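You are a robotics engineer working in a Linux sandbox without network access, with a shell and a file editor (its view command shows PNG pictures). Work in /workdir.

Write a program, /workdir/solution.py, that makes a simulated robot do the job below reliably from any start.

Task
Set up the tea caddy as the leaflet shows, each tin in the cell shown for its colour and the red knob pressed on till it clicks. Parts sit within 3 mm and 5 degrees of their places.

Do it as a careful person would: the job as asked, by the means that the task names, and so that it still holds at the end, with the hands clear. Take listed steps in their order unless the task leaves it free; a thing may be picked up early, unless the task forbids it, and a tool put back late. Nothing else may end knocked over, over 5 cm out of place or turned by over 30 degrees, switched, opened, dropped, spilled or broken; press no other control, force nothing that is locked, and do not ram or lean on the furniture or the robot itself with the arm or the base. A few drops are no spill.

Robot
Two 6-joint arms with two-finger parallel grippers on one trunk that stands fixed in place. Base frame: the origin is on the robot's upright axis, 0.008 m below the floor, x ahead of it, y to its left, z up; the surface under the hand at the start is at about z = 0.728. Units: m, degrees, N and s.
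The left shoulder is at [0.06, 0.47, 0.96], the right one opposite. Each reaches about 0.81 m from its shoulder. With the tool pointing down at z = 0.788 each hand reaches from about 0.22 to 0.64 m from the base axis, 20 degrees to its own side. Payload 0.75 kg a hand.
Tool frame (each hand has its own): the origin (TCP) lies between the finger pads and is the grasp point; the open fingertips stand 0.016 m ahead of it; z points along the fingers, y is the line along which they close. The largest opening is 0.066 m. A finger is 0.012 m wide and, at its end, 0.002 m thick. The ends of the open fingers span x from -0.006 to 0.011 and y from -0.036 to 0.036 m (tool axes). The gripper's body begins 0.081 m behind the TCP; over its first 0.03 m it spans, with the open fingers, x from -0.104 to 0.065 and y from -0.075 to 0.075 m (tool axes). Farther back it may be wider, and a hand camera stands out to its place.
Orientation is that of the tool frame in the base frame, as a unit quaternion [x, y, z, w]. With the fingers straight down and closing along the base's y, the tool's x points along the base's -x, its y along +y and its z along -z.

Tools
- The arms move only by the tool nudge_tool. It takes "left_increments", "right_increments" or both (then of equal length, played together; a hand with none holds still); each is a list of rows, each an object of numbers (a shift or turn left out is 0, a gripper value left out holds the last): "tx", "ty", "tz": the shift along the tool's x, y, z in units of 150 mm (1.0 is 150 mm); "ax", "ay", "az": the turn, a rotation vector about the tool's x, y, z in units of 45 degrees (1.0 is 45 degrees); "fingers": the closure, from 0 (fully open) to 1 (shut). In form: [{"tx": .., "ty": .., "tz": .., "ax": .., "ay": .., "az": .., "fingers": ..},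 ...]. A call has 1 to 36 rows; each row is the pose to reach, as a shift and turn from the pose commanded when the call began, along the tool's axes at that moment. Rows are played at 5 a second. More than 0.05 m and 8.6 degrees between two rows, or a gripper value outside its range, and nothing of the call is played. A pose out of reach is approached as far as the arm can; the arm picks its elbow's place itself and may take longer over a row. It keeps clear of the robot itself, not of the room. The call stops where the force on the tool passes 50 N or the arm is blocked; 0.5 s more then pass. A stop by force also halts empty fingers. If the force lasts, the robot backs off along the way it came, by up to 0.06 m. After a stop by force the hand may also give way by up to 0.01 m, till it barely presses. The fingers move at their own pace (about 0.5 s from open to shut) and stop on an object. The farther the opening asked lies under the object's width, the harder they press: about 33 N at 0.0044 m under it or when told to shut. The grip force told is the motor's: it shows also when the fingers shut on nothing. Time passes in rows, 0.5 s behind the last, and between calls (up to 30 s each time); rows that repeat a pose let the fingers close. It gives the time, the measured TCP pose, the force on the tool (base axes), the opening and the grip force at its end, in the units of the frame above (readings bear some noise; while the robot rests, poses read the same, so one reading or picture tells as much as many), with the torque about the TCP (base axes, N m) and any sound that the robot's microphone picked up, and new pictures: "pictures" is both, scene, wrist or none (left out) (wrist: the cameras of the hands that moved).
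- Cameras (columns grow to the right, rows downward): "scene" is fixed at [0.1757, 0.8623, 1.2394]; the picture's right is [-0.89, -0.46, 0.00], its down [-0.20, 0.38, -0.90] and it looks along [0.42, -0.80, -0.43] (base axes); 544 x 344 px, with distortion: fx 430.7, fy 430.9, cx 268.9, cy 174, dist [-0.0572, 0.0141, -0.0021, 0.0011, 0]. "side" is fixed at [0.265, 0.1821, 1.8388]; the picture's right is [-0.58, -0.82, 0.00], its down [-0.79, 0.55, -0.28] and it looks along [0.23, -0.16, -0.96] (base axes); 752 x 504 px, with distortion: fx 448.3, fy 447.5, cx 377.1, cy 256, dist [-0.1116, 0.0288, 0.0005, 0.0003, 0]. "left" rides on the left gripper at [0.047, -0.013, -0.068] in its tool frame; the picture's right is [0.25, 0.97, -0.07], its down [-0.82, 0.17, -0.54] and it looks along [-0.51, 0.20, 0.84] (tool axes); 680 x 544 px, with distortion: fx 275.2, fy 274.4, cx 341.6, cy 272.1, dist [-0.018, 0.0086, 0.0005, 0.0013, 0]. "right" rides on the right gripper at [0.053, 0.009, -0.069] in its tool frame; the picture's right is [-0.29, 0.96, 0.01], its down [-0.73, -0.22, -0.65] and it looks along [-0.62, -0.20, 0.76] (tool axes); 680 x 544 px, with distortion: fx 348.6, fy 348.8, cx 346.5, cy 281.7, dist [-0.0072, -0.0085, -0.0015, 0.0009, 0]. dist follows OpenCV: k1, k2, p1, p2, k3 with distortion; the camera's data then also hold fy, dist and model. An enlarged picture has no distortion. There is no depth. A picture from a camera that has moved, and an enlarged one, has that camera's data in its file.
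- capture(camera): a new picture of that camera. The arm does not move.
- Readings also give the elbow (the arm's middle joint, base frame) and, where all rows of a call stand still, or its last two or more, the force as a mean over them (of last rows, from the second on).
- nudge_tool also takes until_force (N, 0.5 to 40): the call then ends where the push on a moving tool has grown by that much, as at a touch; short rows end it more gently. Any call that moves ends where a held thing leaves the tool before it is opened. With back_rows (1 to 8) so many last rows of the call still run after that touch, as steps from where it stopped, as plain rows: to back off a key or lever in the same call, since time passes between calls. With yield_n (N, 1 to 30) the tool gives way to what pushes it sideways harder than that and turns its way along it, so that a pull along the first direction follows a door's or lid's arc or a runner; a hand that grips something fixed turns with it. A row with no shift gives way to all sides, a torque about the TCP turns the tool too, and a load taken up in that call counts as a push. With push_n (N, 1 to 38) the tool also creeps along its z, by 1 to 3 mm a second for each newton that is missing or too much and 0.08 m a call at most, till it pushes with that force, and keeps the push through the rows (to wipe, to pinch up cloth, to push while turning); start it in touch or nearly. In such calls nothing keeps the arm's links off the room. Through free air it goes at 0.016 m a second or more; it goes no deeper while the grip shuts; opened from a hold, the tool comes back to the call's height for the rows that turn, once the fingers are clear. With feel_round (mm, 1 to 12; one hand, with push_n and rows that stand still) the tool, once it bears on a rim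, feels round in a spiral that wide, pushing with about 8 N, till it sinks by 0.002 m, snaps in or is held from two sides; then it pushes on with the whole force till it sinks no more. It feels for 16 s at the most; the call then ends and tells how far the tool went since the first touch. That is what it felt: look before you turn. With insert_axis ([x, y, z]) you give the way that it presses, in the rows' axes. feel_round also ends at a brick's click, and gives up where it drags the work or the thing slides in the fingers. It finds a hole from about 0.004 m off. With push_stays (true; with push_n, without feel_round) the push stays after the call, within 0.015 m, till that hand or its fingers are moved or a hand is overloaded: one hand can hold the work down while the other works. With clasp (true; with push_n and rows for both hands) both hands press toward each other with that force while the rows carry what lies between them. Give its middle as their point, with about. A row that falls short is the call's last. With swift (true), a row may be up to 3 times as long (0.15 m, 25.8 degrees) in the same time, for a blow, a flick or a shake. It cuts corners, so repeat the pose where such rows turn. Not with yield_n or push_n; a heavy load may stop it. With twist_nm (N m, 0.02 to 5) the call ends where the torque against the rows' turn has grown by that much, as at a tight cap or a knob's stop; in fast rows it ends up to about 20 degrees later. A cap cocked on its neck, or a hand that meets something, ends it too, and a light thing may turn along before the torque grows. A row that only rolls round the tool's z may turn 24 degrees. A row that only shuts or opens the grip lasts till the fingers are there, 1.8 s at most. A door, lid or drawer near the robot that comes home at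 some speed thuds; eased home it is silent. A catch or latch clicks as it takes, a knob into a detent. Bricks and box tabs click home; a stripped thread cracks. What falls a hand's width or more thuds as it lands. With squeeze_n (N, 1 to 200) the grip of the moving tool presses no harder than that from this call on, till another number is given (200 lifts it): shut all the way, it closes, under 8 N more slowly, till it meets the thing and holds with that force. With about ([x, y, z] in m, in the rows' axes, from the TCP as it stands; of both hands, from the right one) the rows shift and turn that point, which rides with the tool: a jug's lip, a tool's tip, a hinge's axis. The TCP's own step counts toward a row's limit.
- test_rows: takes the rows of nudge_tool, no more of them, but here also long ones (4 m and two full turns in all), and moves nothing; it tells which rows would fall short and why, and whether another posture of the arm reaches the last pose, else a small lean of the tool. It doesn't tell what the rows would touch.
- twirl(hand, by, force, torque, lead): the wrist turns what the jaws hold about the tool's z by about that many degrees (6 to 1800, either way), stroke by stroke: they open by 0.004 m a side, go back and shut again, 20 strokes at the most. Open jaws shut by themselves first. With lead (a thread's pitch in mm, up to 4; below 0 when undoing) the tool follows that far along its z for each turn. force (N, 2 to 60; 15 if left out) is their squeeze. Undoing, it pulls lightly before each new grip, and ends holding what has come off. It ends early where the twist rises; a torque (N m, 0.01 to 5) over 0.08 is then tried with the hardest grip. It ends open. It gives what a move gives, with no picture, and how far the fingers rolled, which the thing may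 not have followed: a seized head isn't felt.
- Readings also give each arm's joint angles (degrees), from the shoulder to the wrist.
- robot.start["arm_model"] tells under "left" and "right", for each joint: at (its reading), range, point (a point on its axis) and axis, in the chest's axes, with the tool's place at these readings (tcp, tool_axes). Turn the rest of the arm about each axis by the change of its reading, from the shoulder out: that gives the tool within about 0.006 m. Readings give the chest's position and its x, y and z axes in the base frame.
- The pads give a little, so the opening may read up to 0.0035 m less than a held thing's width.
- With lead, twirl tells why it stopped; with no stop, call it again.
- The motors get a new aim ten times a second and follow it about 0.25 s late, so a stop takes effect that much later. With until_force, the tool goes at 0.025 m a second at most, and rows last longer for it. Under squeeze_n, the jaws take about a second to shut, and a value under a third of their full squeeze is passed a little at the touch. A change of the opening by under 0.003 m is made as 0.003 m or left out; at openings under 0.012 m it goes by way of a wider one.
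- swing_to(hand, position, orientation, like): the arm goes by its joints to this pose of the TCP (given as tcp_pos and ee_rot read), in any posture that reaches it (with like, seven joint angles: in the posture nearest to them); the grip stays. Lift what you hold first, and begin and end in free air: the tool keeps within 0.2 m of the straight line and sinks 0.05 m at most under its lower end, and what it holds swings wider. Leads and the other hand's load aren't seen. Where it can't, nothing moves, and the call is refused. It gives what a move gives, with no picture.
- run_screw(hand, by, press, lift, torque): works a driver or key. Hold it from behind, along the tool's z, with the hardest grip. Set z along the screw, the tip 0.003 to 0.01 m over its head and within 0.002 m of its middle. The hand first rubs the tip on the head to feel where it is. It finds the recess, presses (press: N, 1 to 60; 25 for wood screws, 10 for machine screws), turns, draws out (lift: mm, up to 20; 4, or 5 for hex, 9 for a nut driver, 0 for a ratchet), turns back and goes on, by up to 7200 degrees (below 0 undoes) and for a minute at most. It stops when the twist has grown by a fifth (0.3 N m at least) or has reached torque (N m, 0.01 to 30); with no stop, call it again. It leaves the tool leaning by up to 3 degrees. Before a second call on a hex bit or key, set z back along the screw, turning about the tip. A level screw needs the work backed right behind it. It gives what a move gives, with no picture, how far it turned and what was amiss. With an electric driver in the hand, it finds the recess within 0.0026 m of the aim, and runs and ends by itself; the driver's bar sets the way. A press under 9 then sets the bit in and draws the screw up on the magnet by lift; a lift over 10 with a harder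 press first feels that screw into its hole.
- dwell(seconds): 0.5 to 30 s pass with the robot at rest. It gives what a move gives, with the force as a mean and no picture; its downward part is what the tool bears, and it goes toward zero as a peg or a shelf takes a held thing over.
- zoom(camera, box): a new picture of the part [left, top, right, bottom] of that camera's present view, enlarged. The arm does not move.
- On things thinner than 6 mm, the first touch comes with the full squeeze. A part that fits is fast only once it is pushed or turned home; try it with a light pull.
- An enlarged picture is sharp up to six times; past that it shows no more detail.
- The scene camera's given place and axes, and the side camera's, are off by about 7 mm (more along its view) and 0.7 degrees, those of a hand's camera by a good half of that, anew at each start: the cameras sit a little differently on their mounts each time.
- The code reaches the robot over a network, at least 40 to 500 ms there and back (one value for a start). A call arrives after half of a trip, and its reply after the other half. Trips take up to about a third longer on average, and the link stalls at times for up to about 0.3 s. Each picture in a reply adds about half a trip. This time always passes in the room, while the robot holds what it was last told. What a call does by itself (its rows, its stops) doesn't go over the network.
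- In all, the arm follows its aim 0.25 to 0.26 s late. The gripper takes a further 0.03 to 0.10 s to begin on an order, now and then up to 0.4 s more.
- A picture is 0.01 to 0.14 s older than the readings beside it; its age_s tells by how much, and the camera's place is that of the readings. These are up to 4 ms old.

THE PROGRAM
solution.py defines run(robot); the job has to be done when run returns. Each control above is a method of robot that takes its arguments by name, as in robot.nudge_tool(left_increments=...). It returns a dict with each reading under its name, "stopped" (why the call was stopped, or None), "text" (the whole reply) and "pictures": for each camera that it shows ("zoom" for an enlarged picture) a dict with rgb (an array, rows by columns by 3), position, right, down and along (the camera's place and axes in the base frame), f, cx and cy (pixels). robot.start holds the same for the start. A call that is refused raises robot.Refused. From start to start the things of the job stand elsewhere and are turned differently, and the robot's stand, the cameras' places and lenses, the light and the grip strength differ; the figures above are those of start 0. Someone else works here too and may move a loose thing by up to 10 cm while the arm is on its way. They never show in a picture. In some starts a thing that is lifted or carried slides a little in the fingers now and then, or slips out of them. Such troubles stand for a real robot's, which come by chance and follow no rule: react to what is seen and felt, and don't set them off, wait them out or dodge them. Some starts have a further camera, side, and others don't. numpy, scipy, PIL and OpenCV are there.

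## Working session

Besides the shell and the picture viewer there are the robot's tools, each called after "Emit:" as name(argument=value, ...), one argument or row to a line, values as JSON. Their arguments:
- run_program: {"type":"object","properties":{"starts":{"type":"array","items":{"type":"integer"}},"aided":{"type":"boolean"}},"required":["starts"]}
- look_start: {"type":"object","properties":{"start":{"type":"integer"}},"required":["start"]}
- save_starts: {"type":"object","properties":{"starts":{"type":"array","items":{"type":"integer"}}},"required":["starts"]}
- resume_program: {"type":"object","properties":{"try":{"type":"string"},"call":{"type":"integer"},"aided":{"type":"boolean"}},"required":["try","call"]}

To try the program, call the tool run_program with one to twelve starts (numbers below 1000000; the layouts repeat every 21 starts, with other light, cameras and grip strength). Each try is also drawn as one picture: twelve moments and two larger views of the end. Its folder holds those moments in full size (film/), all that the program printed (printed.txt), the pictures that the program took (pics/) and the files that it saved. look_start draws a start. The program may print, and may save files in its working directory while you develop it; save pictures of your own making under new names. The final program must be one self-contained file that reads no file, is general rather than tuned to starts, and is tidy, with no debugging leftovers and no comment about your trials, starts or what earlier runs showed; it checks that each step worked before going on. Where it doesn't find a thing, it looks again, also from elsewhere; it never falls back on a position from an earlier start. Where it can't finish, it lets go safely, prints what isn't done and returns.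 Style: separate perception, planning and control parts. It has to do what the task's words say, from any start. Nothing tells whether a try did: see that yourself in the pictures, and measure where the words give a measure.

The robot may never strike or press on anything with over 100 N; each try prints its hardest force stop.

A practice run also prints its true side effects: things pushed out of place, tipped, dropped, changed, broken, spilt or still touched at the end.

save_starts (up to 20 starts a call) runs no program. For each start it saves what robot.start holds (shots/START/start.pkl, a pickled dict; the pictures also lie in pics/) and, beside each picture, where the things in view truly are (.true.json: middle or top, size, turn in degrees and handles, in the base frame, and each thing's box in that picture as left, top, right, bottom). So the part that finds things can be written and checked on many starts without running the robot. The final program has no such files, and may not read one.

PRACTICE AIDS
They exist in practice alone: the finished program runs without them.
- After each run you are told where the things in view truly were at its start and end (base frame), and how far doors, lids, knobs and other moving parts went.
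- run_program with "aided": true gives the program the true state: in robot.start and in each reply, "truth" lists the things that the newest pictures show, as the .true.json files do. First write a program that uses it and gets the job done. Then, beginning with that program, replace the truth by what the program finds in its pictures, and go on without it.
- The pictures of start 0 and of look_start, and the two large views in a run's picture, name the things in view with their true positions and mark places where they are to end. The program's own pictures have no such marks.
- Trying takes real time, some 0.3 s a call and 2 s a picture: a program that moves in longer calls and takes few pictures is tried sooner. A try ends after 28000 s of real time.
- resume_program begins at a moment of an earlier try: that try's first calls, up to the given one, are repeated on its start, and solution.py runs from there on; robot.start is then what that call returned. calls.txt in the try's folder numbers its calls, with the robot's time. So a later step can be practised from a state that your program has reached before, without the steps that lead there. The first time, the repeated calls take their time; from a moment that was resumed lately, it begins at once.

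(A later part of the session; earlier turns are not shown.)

```bash
cd /workdir && cp bak/solution_036.py solution.py && cp dev/plan.json dev/plan044.json 2>/dev/null; echo '{}' > dev/plan.json && wc -l src/*.py && diff -rq src bak/14
```

```text
   115 src/a_geometry.py
   170 src/b_shapes.py
    71 src/c_parts.py
   104 src/d_kinematics.py
    90 src/d_world.py
   244 src/e_vision.py
   410 src/f_finding.py
    97 src/g_calibration.py
   122 src/g_tracking.py
   549 src/h_planning.py
   215 src/i_control.py
   303 src/j_skills.py
   510 src/k_job.py
  3000 total
```

```bash
cd /workdir && cat src/h_planning.py
```

```text
# =============================================================================
# Planning: grips, viewpoints and routes that keep clear of everything
# =============================================================================

class Obstacles:
    def __init__(self, bodies, floor):
        self.bodies, self.floor = bodies, floor
        self.skins = [body.outside(body.shape.skin) for body in bodies]
        self.lo, self.hi = (np.reshape([f(skin, axis=0) for skin in self.skins], (-1, 3)) for f in (np.min, np.max))

    def gap(self, bodies, most):
        """The least distance between the bodies and the obstacles, counted up to `most`."""
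        for body in bodies:
            skin = body.outside(body.shape.skin)
            lo, hi = skin.min(0) - most, skin.max(0) + most
            most = min(most, skin[:, 2].min() - self.floor)
            for k in np.flatnonzero(np.all((self.lo < hi) & (self.hi > lo), axis=1)):
                mine = skin[np.all((skin > self.lo[k] - most) & (skin < self.hi[k] + most), axis=1)]
                theirs = self.skins[k][np.all((self.skins[k] > lo) & (self.skins[k] < hi), axis=1)]
                most = min(self.bodies[k].distance(mine).min(initial=most), body.distance(theirs).min(initial=most))
                if most < -2 * MM:
                    return float(most)
        return float(most)


def pinch(point, azimuth, lean):
    """The tool's pose when it pinches a point from above, leaning along the azimuth."""
    R = turn(Z * azimuth * DEG) @ turn(Y * (180 - lean) * DEG)
    return pose(R, point - R @ PINCH)


def spun(T, count=24):
    return [T @ pose(turn(Z * 2 * np.pi * k / count)) for k in range(count)]


class Station:
    """Where a part is taken or left: its equally good poses, the hand's way out, and the fingers' opening."""

    def __init__(self, poses, way_out, width, ignore=(), crowd=()):
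        self.poses, self.way_out, self.width, self.ignore, self.crowd = poses, way_out, width, ignore, crowd


class Planner:
    def __init__(self, world, arms):
        self.world, self.arms = world, arms
        self.variety, self.dice = 0, np.random.default_rng(0)

    def whim(self):
        """A random extra cost, so that a choice that has failed repeatedly isn't made again."""
        return self.variety * self.dice.random()

    def obstacles(self, arm=None, ignore=(), crowd=()):
        """All things but those in this arm's hand."""
        bodies = [b for b in self.world.known if b not in ignore and not (arm and b.rides_on(arm.tool))]
        return Obstacles([*bodies, *crowd, self.world.trunk], self.world.table)

    def other_arm(self, arm):
        return Obstacles([body for other in self.arms if other is not arm for body in other.bodies], 0)

    @staticmethod
    def ghost(arm, T, width=None):
        return Limb(arm.chain, arm.chain.readings_for(T), arm.width if width is None else width)

    def _best_stand(self, arm, grip, station, obstacles, bound):
        """The cheapest of a station's poses for this grip, if one costs less than the bound."""
        options, most = [], 1 + 0.06 * self.variety
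        for T in station.poses:
            strain = arm.chain.strain(T @ grip)
            if strain <= most:
                strain = max(strain, arm.chain.strain(shift(station.way_out) @ T @ grip))
            if strain <= most:
                options.append((0.5 * strain ** 2 + 0.03 * abs(arm.chain.solve(T @ grip)[5])
                                + 0.3 * (1 + (T @ grip)[2, 2]), T))
        best = None
        for cost, T in sorted(options, key=lambda option: option[0]):
            if cost >= bound:
                break
            gap = 10 * MM
            for share in (0, 0.4, 1):
                gap = obstacles.gap(self.ghost(arm, shift(share * station.way_out) @ T @ grip, station.width).outer, gap)
                total = cost + ((10 * MM - gap) / (6 * MM)) ** 3 if gap > -2 * MM else np.inf
                if total >= bound:
                    break
            else:
                bound, best = total, T
        return bound, best

    def choose(self, arm, part, grips, stations, bound=20.0):
        """The best of the (cost, grip) pairs: its whole cost, the grip and the part's pose at each station."""
        obstacles = [self.obstacles(None, (part, *station.ignore), station.crowd) for station in stations]
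        best = None
        for cost, grip in sorted(((cost + self.whim(), grip) for cost, grip in grips), key=lambda option: option[0]):
            poses = []
            while cost < bound and len(poses) < len(stations):
                more, T = self._best_stand(arm, grip, stations[len(poses)], obstacles[len(poses)], bound - cost)
                cost = np.inf if T is None else cost + more
                poses.append(T)
            if cost < bound:
                bound, best = cost, (cost, grip, poses)
        return best

    def _waypoints(self, chain, corners):
        """Joint readings, a row apart, along straight lines in joint space."""
        path = [corners[0]]
        for a, b in zip(corners, corners[1:]):
            poses = [chain.forward(q) for q in np.linspace(a, b, 7)]
            steps = np.array([difference(A, B) for A, B in zip(poses, poses[1:])])
            rows = max(6 * np.linalg.norm(steps[:, :3], axis=1).max() / 0.03,
                       6 * np.linalg.norm(steps[:, 3:], axis=1).max() / (6.5 * DEG), np.abs(b - a).max() / (8 * DEG))
            path += list(np.linspace(a, b, int(np.ceil(rows - 0.01)) + 1)[1:])
        return path

    def route(self, arm, goal, width=None):
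        """A path to the goal: straight if that is free, else raised and drawn in toward the shoulder."""
        chain, obstacles, other = arm.chain, self.obstacles(arm), self.other_arm(arm)
        ghost = Limb(chain, arm.q, max(arm.width, width or 0))
        load = [b.copy_at(b.local, ghost.tool) for b in self.world.known if b.parent is arm.tool]

        def gap(q):
            ghost.q = q
            ghost.place()
            return obstacles.gap(load + ghost.outer, other.gap(load + ghost.outer, 50 * MM) / 2)

        def lifted(q, rise, draw):
            T = shift(rise * Z) @ chain.forward(q)
            w = chain.wrist(T)
            out = min(max(norm(w[:2]) - draw, min(norm(w[:2]), 0.3)), np.sqrt(max(REACH ** 2 - w[2] ** 2, 0.04)))
            q = chain.solve(shift((out / norm(w[:2]) - 1) * w * (1, 1, 0)) @ T)
            return np.clip(q, chain.limits[:, 0] + 4 * DEG, chain.limits[:, 1] - 4 * DEG)

        start, end, floor = arm.q, chain.readings_for(goal), self.world.floor
        rising = bool(self.world.missing) and min(arm.tool.p[2], goal[2, 3]) < floor + 40 * MM
        obstacles.floor = self.world.table if rising else floor
        ends = [(chain.forward(q)[:3, 3], gap(q) - 2 * MM) for q in (start, end)]
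        if ends[1][1] < -3 * MM:
            return None
        top = max(p[2] for p, _ in ends)
        legs = [(start, ends[0][0], 0.4), (start, ends[0][0], 1), (end, ends[1][0], 1), (end, ends[1][0], 0.4)]
        ways = [[lifted(q, share * max(top + rise - p[2], 0), draw * (share == 1)) for q, p, share in legs]
                for draw in (0, 0.12) for rise in (-0.12, -0.06, 0, 0.04, 0.08, 0.13, 0.2) if top + rise > floor]
        best, most, least = None, -np.inf, min(5 * MM, *(g for _, g in ends))
        for corners in ways if rising else [[], *ways]:
            path, spare = self._waypoints(chain, [start, *corners, end]), 0
            for q in path[1:-1]:
                found = gap(q)
                need = min(22 * MM, *(g + 0.15 * norm(ghost.tool.p - p) for p, g in ends))
                spare = min(spare, found - need)
                if spare <= most or found < least:
                    break
            else:
                best, most = path[1:] or path, spare
                if spare == 0:
                    break
        return best

    def ways_apart(self, arm):
        """Short straight moves through free room that widen the gap between the arms, the best first."""
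        obstacles, other, options = self.obstacles(arm), self.other_arm(arm), []
        room, gap = obstacles.gap(arm.outer, 10 * MM) - MM, other.gap(arm.outer, 50 * MM)
        for way in itertools.product((-1, 0, 1), (-1, 0, 1), (0.2, 1)):
            goal = shift(50 * MM * unit(np.array(way))) @ arm.tool.T
            ghosts = [self.ghost(arm, between(arm.tool.T, goal, share)).outer for share in (0.3, 1)]
            gain = sum(other.gap(ghost, 0.1) - gap for ghost in ghosts)
            if gap < 45 * MM and gain > 0 and arm.chain.strain(goal) < 1 and obstacles.gap(sum(ghosts, []), 10 * MM) > room:
                options.append((gain, goal[:3, 3] - arm.tool.p))
        return [way for _, way in sorted(options, key=lambda option: -option[0])]

    @staticmethod
    def gaze(chain, eye, target, roll):
        """The tool's pose with its camera at eye and the target just beyond the fingertips in the picture."""
        sight, wanted = unit(PINCH + 11 * MM * X - chain.mount[:3, 3]), unit(np.subtract(target, eye))
        out = np.subtract(eye, chain.shoulder)
        R = turn(Z * (np.arctan2(out[1], out[0]) + roll * DEG)) @ turn(Y * np.pi)
        R = turn(unit(np.cross(R @ sight, wanted)) * np.arccos(np.clip(R @ sight @ wanted, -1, 1))) @ R
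        return pose(R, eye - R @ chain.mount[:3, 3])

    def viewpoints(self, arm, points, distance, elevation, crowd=(), ignore=(), along=None):
        """Tool poses from which this arm sees the points, the best first.

        crowd: bodies that will be near. along: a line along which to look, if that can be done.
        """
        chain, target = arm.chain, points.mean(0)
        things = [b for b in [*self.world.known, self.world.trunk, *crowd] if b not in ignore and not b.rides_on(arm.tool)]
        obstacles, options = Obstacles(things, self.world.floor), []
        for azimuth, rise, far in itertools.product(range(0, 360, 20), (-12, 0, 12, 24), (1, 1.25, 1.6)):
            eye = target + far * distance * turn(Z * azimuth * DEG) @ turn(-Y * (elevation + rise) * DEG) @ X
            if norm(eye - chain.shoulder) > REACH + 0.12:
                continue
            cost = 4 * np.mean(first_hits(eye, points, things)[0] < 1) + abs(rise) / 24 + 2 * (far - 1) + 2 * self.whim()
            if along is not None:
                cost += 6 * max(0.65 - abs(unit(eye - target) @ along), 0)
            for roll in range(-120, 121, 40):
                T = self.gaze(chain, eye, target, roll)
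                if chain.strain(T) < 0.7:
                    options.append((cost + 0.25 * np.abs(chain.solve(T) - arm.q).max(), T))
        for _, T in sorted(options, key=lambda option: option[0]):
            if obstacles.gap(self.ghost(arm, T, OPENING).outer, 40 * MM) > 35 * MM:
                yield T


# Camera places (left arm; mirrored for the right), points looked at, the hand's roll and opening.
SURVEY = [((0.36, 0.42, 1.20), (0.50, 0.38), 0, 66), ((0.48, 0.34, 1.20), (0.62, 0.28), 70, 66),
          ((0.46, 0.24, 1.12), (0.60, 0.02), -50, 48), ((0.39, 0.14, 1.10), (0.62, 0.00), 30, 66),
          ((0.32, 0.08, 1.08), (0.62, 0.00), 80, 30), ((0.27, 0.22, 1.21), (0.48, 0.04), -10, 66),
          ((0.30, 0.30, 1.08), (0.62, 0.02), 0, 48), ((0.28, 0.42, 1.20), (0.28, 0.20), -70, 66),
          ((0.28, 0.42, 1.12), (0.17, 0.20), -35, 66)]


def work_place(planner, caddy):
    """A pose of the caddy in which both hands can work on it from above, and for which little has to be cleared."""
    world, small, places = planner.world, planner.world.small, []
    rest = planner.obstacles(ignore=[*world.group(caddy), *small, world.rod, *(arm.held for arm in planner.arms)])
    rest.floor, rod = 0, Obstacles([world.rod] * (world.rod.parent is None), 0)
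    for x, y, yaw in itertools.product(np.arange(0.265, 0.34, 0.01), np.arange(-0.02, 0.07, 0.02), (-100, -90, -80)):
        ghost = caddy.copy_at(pose(turn(Z * yaw * DEG), (x, y, world.table)))
        gap = rest.gap([ghost], 50 * MM)
        near = [b for b in small if ghost.distance(b.outside(b.shape.skin)).min() < 20 * MM]
        if gap > 8 * MM:
            gap = rod.gap([ghost], gap)
            places.append((((50 * MM - gap) / (20 * MM)) ** 2 + 20 * (gap < 8 * MM) + len(near) + ((y - 0.02) / 0.04) ** 2
                           + ((x - 0.29) / 0.04) ** 2 + abs(yaw + 90) / 20, ghost.T))
    return min(places, key=lambda place: place[0], default=(0, caddy.T))[1]


def plan_carry(planner, caddy, goal, room):
    """The caddy's poses on a way over all things, and each hand's grip; None if a hand can't manage."""
    obstacles = planner.obstacles(ignore=planner.world.group(caddy))

    def height(T):
        clear = (h for h in np.arange(20, 130, 5) * MM if obstacles.gap([caddy.copy_at(shift(h * Z) @ T)], room + MM) > room)
        return next(clear, 130 * MM)

    flat = [between(caddy.T, goal, share) for share in np.linspace(0, 1, 12)]
    heights, grips = list(map(height, flat[1:-1])), {}
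    way = [shift(max(heights[max(k - 3, 0):k + 2]) * Z) @ T for k, T in enumerate(flat)]
    for arm in planner.arms:
        bound = 20.0
        for cost, grip in post_grips(caddy, -arm.chain.side):
            thickness = (POST if abs(grip[0, 1]) > 0.5 else 43.8) * MM * caddy.scale
            ends = [Station([T], -55 * MM * (T @ grip)[:3, 2], min(thickness + 24 * MM, OPENING)) for T in (caddy.T, goal)]
            joints = np.array([arm.chain.solve(T @ grip) for T in way])
            if np.abs(np.diff(joints, axis=0)).max() < 25 * DEG:
                plan = planner.choose(arm, caddy, [(cost, grip)], ends + [Station([T], 0 * Z, thickness) for T in way[::2]], bound)
                if plan:
                    bound, grips[arm] = plan[0], (grip, ends[0], thickness)
    return (way, grips) if len(grips) == 2 else None


def plan_drawing(planner, body, awkwardness):
    """A one-handed slide through free room to where the body's awkwardness (m) is least."""
    obstacles = planner.obstacles(ignore=planner.world.group(body))
    obstacles.floor, options = 0, []
    for x, y, yaw in itertools.product(np.arange(-0.12, 0.13, 0.02), np.arange(-0.12, 0.13, 0.02), (-20, -10, 0, 10, 20)):
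        ghost = body.copy_at(pose(turn(Z * yaw * DEG), body.middle + (x, y, 0)) @ shift(-body.middle) @ body.T)
        if over_table(ghost.outside(body.shape.vertices) - 0.05 * X).all():
            options.append((awkwardness(ghost) + 0.1 * np.hypot(x, y) + abs(yaw) * MM, ghost.T))
    room = min(obstacles.gap([body], 12 * MM) - 2 * MM, 10 * MM)
    for _, goal in sorted(options, key=lambda option: option[0]):
        if obstacles.gap([body.copy_at(between(body.T, goal, share)) for share in (1, 0.75, 0.5, 0.25)], 12 * MM) > room:
            with contextlib.suppress(Trouble):
                return plan_slide(planner, planner.arms, body, goal)
    raise Trouble(f"the hands can't reach the {body.name}")


def plan_drawing_near(planner, caddy):
    """A slide after which both hands reach the caddy's posts better."""
< truncated lines 269-274 >
...rings the middle of a fallen rod out into the open, within the right hand's reach."""
    others = np.vstack(planner.obstacles(ignore=[rod]).skins)[:, :2]

    def awkwardness(ghost):
        room = np.linalg.norm(others - ghost.middle[:2], axis=1).min()
        return 2 * max(0.1 - room, 0) + max(abs(norm(ghost.middle - planner.arms[1].chain.shoulder) - 0.5) - 0.1, 0)

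    return plan_drawing(planner, rod, awkwardness)


def post_grips(caddy, end):
    x = end * (LENGTH + POST / 2) * MM * caddy.scale
    return [((lean / 35) ** 2 + 0.3 * (azimuth % 180 == 0), pinch(np.array([x, 0, 118 * MM * caddy.scale]), azimuth, lean))
            for azimuth in (0, 90, 180, 270) for lean in range(-70, 71, 7)]


def grips_on(part):
    """The ways to hold a part, as pairs of a cost and the tool's pose in the part's frame."""
    top = part.shape.vertices[:, 2].max() * part.scale
    if part.shape in (TIN, KNOB):
        depth = (18 if part.shape is TIN else 11) * MM
        if part.upright:
            outermost = [(6.5, pinch((top - 0.7 * depth) * Z - np.sign(lean) * thickness_of(part) / 6 * X, 0, lean))
                         for lean in (-91, -84, -70, -63, 63, 70, 84, 91)]
            return [((lean / 35) ** 2, pinch((top - depth) * Z, 0, lean)) for lean in range(-84, 85, 7)] + outermost
        return [(abs(lean) / 90, pinch(np.interp(abs(lean), (70, 110), (top - depth, depth)) * Z, 0, lean))
                for lean in range(-175, 180, 10)]
    places = {SHORT: [(19, 14, 0.5), (30, 14, 0.75), (40, 14, 1)], CARD: [(0, 14, 0), (25, 14, 0.6)],
              LONG: [(19, 14, 0.5), (30, 14, 0.75), (19, 9, 1.2), (85, 14, 6)]}[part.shape]
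    return [(cost + (lean / 30) ** 2 + 0.2 * (x * np.cos(azimuth * DEG) < 0),
             pinch(np.array([x * MM, 0, top - depth * MM]), azimuth, lean))
            for aside, depth, cost in places for x in sorted({-aside, aside}) for azimuth in (0, 180) for lean in range(-56, 57, 8)]


def bottom_grips(plate):
    return [(cost + 1, plate.flipped(pose()) @ grip) for cost, grip in grips_on(plate)]


def edge_grips(plate):
    """Grips across the height of a divider that lies flat."""
    return [(abs(x) / 40 + (lean / 30) ** 2, pose(turn(X * np.pi / 2), (plate.shape.centre + x * MM * X) * plate.scale)
             @ pinch(np.zeros(3), azimuth, lean))
            for x in (-24, 24, -42, 42, -56, 56) for azimuth in (0, 180) for lean in range(-48, 49, 8) if plate.shape is not CARD]


def grasp_pose(part, grip):
    """The tool's pose for this grip. A plate that leans in its slot is taken upright, or it would wedge there."""
    T, lean = part.T @ grip @ shift(PINCH), np.arcsin(np.clip(part.T[2, 1], -1, 1))
    if part.shape in (SHORT, LONG, CARD) and abs(lean) < 6 * DEG:
        T[:3, :3] = turn(-lean * part.T[:3, 0]) @ T[:3, :3]
    return T @ shift(-PINCH)


def thickness_of(part, grip=pose()):
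    """What lies between the pads, with the tool at this pose in the part's frame."""
    plate = DIVIDER_HEIGHT if abs(grip[2, 1]) > 0.7 else PLATE
    size = {TIN: 2 * TIN_RADIUS, KNOB: 2 * KNOB_RADIUS, ROD: 2 * ROD_RADIUS, RACK: 12, CADDY: 10}.get(part.shape, plate)
    return size * MM * part.scale


def twins(part, T):
    """The poses in which a part looks the same as at T."""
    return spun(T, 24 if isinstance(part.shape, Turned) else 1 if part.shape is CARD else 2)


def source_of(part, ignore=()):
    rise, room = {LONG: (85, 8), TIN: (45, 22), KNOB: (45, 24), ROD: (45, 20)}.get(part.shape, (40, 8))
    if part.parent is not None and part.parent.shape is CADDY:
        rise, room = 65, 8
    return Station(twins(part, part.T), rise * MM * Z, min(thickness_of(part) + room * MM, OPENING), ignore)


class Move:
    """A planned pick and place."""

    def __init__(self, arm, part, stations, plan):
        self.arm, self.part, self.source, self.target = arm, part, stations[0], stations[-1]
        self.cost, self.grip, self.poses = plan


def plan_move(planner, arm, part, target, bound=20.0, grips=None):
    """A move of the part to the target; a part that is in the hand keeps its grip."""
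    if arm.held is part:
        stations, grips = [target], [(0, inverse(part.local))]
    else:
        stations, grips = [source_of(part), target], grips or grips_on(part)
    plan = planner.choose(arm, part, grips, stations, bound)
    return plan and Move(arm, part, stations, plan)


def plan_lift(planner, arms, plate):
    """Any grip by which a fallen plate can be lifted, with nothing else between the fingers."""
    best = None
    for arm, grips, T in itertools.product(arms, (grips_on(plate) + bottom_grips(plate), edge_grips(plate)), spun(plate.T, 2)):
        if grips:
            stations = [Station([T], 50 * MM * Z, min(thickness_of(plate, grips[0][1]) + room * MM, OPENING)) for room in (14, 4)]
            plan = planner.choose(arm, plate, grips, stations, best.cost if best else 24)
            best = Move(arm, plate, stations, plan) if plan else best
    if best is None:
        raise Trouble(f"no grip for the {plate.name}")
    return best


def plan_exchange(planner, giver, taker, grips, *onward):
    """The taker's move with the giver's plate, from a pose in the air between the arms to any onward stations."""
    plate, edge, best = giver.held, -np.sign(grips[0][1][2, 2]), None
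    obstacles = planner.obstacles(ignore=[plate])
    for rise, yaw, roll in itertools.product((0.2, 0.27), range(0, 360, 30), (-45, 45, -65, 65, -25, 25, -85, 85)):
        T = pose(turn(Z * yaw * DEG) @ turn(X * roll * DEG), (0.45, 0, planner.world.table + rise)) @ shift(-plate.shape.centre)
        if giver.chain.strain(T @ inverse(plate.local)) < 0.8:
            offering = planner.ghost(giver, T @ inverse(plate.local), min(giver.width + 16 * MM, OPENING))
            if obstacles.gap([plate.copy_at(T), *offering.outer], 25 * MM) > 20 * MM:
                stations = [Station([T], 45 * MM * edge * T[:3, 2], 24 * MM, crowd=offering.bodies), *onward]
                plan = planner.choose(taker, plate, grips, stations, best.cost if best else 20)
                best = Move(taker, plate, stations, plan) if plan else best
    return best


def free_spots(planner, part, arms, avoid=()):
    """Places on the table that these arms reach and that leave room round the part, the best first."""
    world = planner.world
    grid = np.array([(x, y, world.table + 15 * MM) for x in np.arange(0.3, 0.63, 0.02) for y in np.arange(-0.5, 0.5, 0.02)])
    others = [b for b in [*world.known, *avoid] if b is not part and b.parent is None]
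    room = np.min([np.linalg.norm((grid[:, None] - b.outside(b.shape.skin))[..., :2], axis=2).min(1) for b in others], axis=0)
    reach = np.max([np.linalg.norm((grid - arm.chain.shoulder)[:, :2], axis=1) for arm in arms], axis=0)
    cost = (np.maximum(0.1 - room, 0) / 0.03) ** 2 + (np.maximum(np.abs(reach - 0.46) - 0.08, 0) / 0.05) ** 2
    cost += np.linalg.norm(grid - part.p, axis=1) + 100 * (room < 0.045)
    while cost.min() < 100:
        spot = grid[np.argmin(cost)]
        yield shift((*spot[:2], world.table))
        cost += 100 * (np.linalg.norm(grid - spot, axis=1) < 0.05)


def plan_laying(planner, arm, avoid=()):
    """The tool's pose in which its load, as it is held now, touches the table and nothing else."""
    part, obstacles = arm.held, planner.obstacles(arm, crowd=avoid)
    low, obstacles.floor = part.outside(part.shape.vertices)[:, 2].min(), planner.world.table - 6 * MM
    for spot in free_spots(planner, part, [arm], avoid):
        way = shift(spot[:3, 3] - (*part.middle[:2], low))
        goal = way @ arm.tool.T
        if arm.chain.strain(goal) < 1 and obstacles.gap([part.copy_at(way @ part.T), *planner.ghost(arm, goal).outer], 6 * MM) > 5 * MM:
            return goal
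    return None


def parking_moves(planner, arm, part, arms, avoid=(), count=6):
    """Moves that stand the part on a free spot; failing that, a fallen part is laid there with its top toward the arm."""
    width = min(thickness_of(part) + 20 * MM, OPENING)
    laid = shift(thickness_of(part) / 2 * Z) @ LYING @ shift(-part.shape.centre * part.scale)
    for turns in [()] if part.upright else [(), (-30, 0, 30), (-90, -60, 60, 90), (-150, -120, 120, 150, 180)]:
        for spot in itertools.islice(free_spots(planner, part, arms, avoid), count):
            toward = np.arctan2(*(arm.chain.shoulder - spot[:3, 3])[1::-1])
            poses = [T for yaw in turns for T in spun(spot @ pose(turn(Z * (toward + yaw * DEG))) @ laid)]
            move = plan_move(planner, arm, part, Station(poses or spun(spot), 45 * MM * Z, width), 9 if part.upright else 12)
            if move:
                yield move


def plan_handover(planner, giver, taker, part, target):
    """The giver's move to the spot from which the taker can best bring the part to the target."""
    def cost(move):
        stand = part.T, part.parent
        part.put(move.poses[-1])
        onward = plan_move(planner, taker, part, target, 10)
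        part.put(*stand)
        return move.cost + 2 * onward.cost if onward else np.inf

    return min(parking_moves(planner, giver, part, planner.arms, count=14), key=cost, default=None)


def plan_access(planner, arm, part, users, avoid=()):
    """A move, by this hand or else the other, that parks the part or one of the loose things that are in the way."""
    def direct(hand):
        return parking_moves(planner, hand, part, {hand, *users}, avoid)

    def clearing(hand):
        toward = unit((hand.chain.shoulder - part.p) * (1, 1, 0))
        lane = [part.copy_at(shift(part.p + far * toward)) for far in (0, 0.06, 0.12, 0.18)]
        if not hand.held and planner.choose(hand, part, grips_on(part), [source_of(part, small)]):
            for other in sorted(small, key=lambda b: norm(b.p - lane[1].p) + 0.1 * planner.whim())[:3]:
                yield from parking_moves(planner, hand, other, [hand], [*avoid, *lane])

    small = [b for b in planner.world.small if b is not part]
    hands = [arm, *(other for other in planner.arms if other is not arm and not (other.held or arm.held))]
    move = next(itertools.chain(*map(direct, hands), *map(clearing, hands)), None)
    if move is None:
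        raise Trouble(f"the hands can't get at the {part.name}")
    return move


def plan_slide(planner, arms, body, goal):
    """A grip on the rod, a rail of the rack, or a wall or post of the caddy, by which it can be slid to the goal."""
    if body.shape is ROD:
        holds = [((0, 0, z), Z) for z in range(40, 310, 22)]
    elif body.shape is RACK:
        holds = [((x, y, 16), Y) for x in (-35, 35) for y in (-60, -20, 20, 60)]
    else:
        holds = [((x, y, RIM - 14), X) for x in (-97, -32, 32, 97) for y in (5 - WIDTH, WIDTH - 5) if y < 0 or abs(x) > 70]
        holds += [((end * (LENGTH + POST / 2), 0, 108), Y) for end in (-1, 1)]
    holds = [(body.at(*point), np.arctan2(*(body.T[:3, :3] @ along)[1::-1]) / DEG) for point, along in holds]
    grips = [((lean / 35) ** 2 + norm((point - body.middle)[:2]) / 0.04, inverse(body.T) @ pinch(point, azimuth + half, lean))
             for point, azimuth in holds for half in (0, 180) for lean in range(-64, 65, 8)]
    stations = [Station([body.T], 45 * MM * Z, 30 * MM), Station([goal], 45 * MM * Z, 30 * MM, planner.world.group(body))]
    moves = [Move(arm, body, stations, plan) for arm in arms for plan in [planner.choose(arm, body, grips, stations)] if plan]
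    if not moves:
        raise Trouble(f"no grip on the {body.name}")
    return min(moves, key=lambda move: move.cost)


def plan_rack_near(planner, arm, plate, target):
    """The shortest slide of the rack after which the hand can take this plate, if there is one."""
    rack, stand = planner.world.rack, planner.world.rack.T
    for far in np.arange(0.02, 0.15, 0.01):
        goal = shift(far * unit((arm.chain.shoulder - plate.p) * (1, 1, 0))) @ stand
        rack.put(goal)
        move = plan_move(planner, arm, plate, target, 8)
        easy = move and arm.chain.strain(shift(move.source.way_out) @ move.poses[0] @ move.grip) < 0.8
        rack.put(stand)
        if easy:
            with contextlib.suppress(Trouble):
                return plan_slide(planner, [arm], rack, goal)
    return None


def rod_seat(caddy, out=0.0):
    """The rod's pose in the caddy when it is drawn out by so many nominal mm."""
    return pose(turn(-Y * np.pi / 2), np.array([LENGTH + POST + ROD_HEAD + out, 0, HOLE]) * MM * caddy.scale)


def plan_threading(planner, caddy, rod):
    """The right hand's move through the first post, if still needed, and the left hand's through the second."""
    left, right = planner.arms

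    def grips(z, sign):
        return [(((lean - 22) / 15) ** 2, pinch(z * MM * rod.scale * Z, 0, side * (90 + sign * lean)))
                for side in (-1, 1) for lean in range(8, 44, 7)]

    def out(distance):
        return distance * MM * caddy.scale * caddy.T[:3, 0]

    width = thickness_of(rod) + 20 * MM
    for hold in [rod.inside(apply(right.tool.T, PINCH))[2] / MM] if right.held else (122, 140, 105, 158):
        halfway = hold - ROD_HEAD + 28
        target = Station(spun(caddy.T @ rod_seat(caddy, halfway)), out(ROD_LENGTH + 10 - halfway), width)
        through = not right.held and (planner.world.rod_to_go or np.inf) < halfway + 40
        first = None if through else plan_move(planner, right, rod, target, grips=grips(hold, 1))
        if first or through:
            crowd = planner.ghost(right, first.poses[-1] @ first.grip, width).bodies if first else []
            stations = [Station(spun(caddy.T @ rod_seat(caddy)), out(halfway), width, crowd=crowd)]
            plan = planner.choose(left, rod, grips(ROD_LENGTH - 68, -1), stations)
            if plan:
                return first, Move(left, rod, stations, plan)
    return None


def plan_rod_home(planner, caddy, rod):
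    """The left hand's move that takes the rod home along its axis, without spinning it."""
    home = caddy.T @ rod_seat(caddy)
    home = home @ pose(turn(Z * yaw_of(inverse(home) @ rod.T)))
    return Move(planner.arms[0], rod, [Station([home], 0 * Z, thickness_of(rod) + 20 * MM)], (0, inverse(rod.local), [home]))


def pressing_room():
    """A pressing hand's aim lies nearer to the trunk than the hand, and the robot keeps that aim off its trunk."""
    return [Body("trunk", TRUNK, "grey", shift(35 * MM * X))]


def plan_touch(planner, arm, part, z, facing):
    """How the fingertips get onto the end face of a round part that lies at z and faces up or down its axis."""
    point = (z * part.scale + facing * 2.2) * MM * Z
    grips = [((lean / 20) ** 2, pinch(point, 0, 90 - 90 * facing + lean)) for lean in range(-40, 41, 10)]
    stations = [Station(spun(part.T), facing * 35 * MM * part.T[:3, 2], 8 * MM, crowd=pressing_room())]
    plan = planner.choose(arm, part, grips, stations)
    if plan is None:
        raise Trouble(f"the {arm.name} hand can't press on the {part.name}")
    return Move(arm, part, stations, plan)
```

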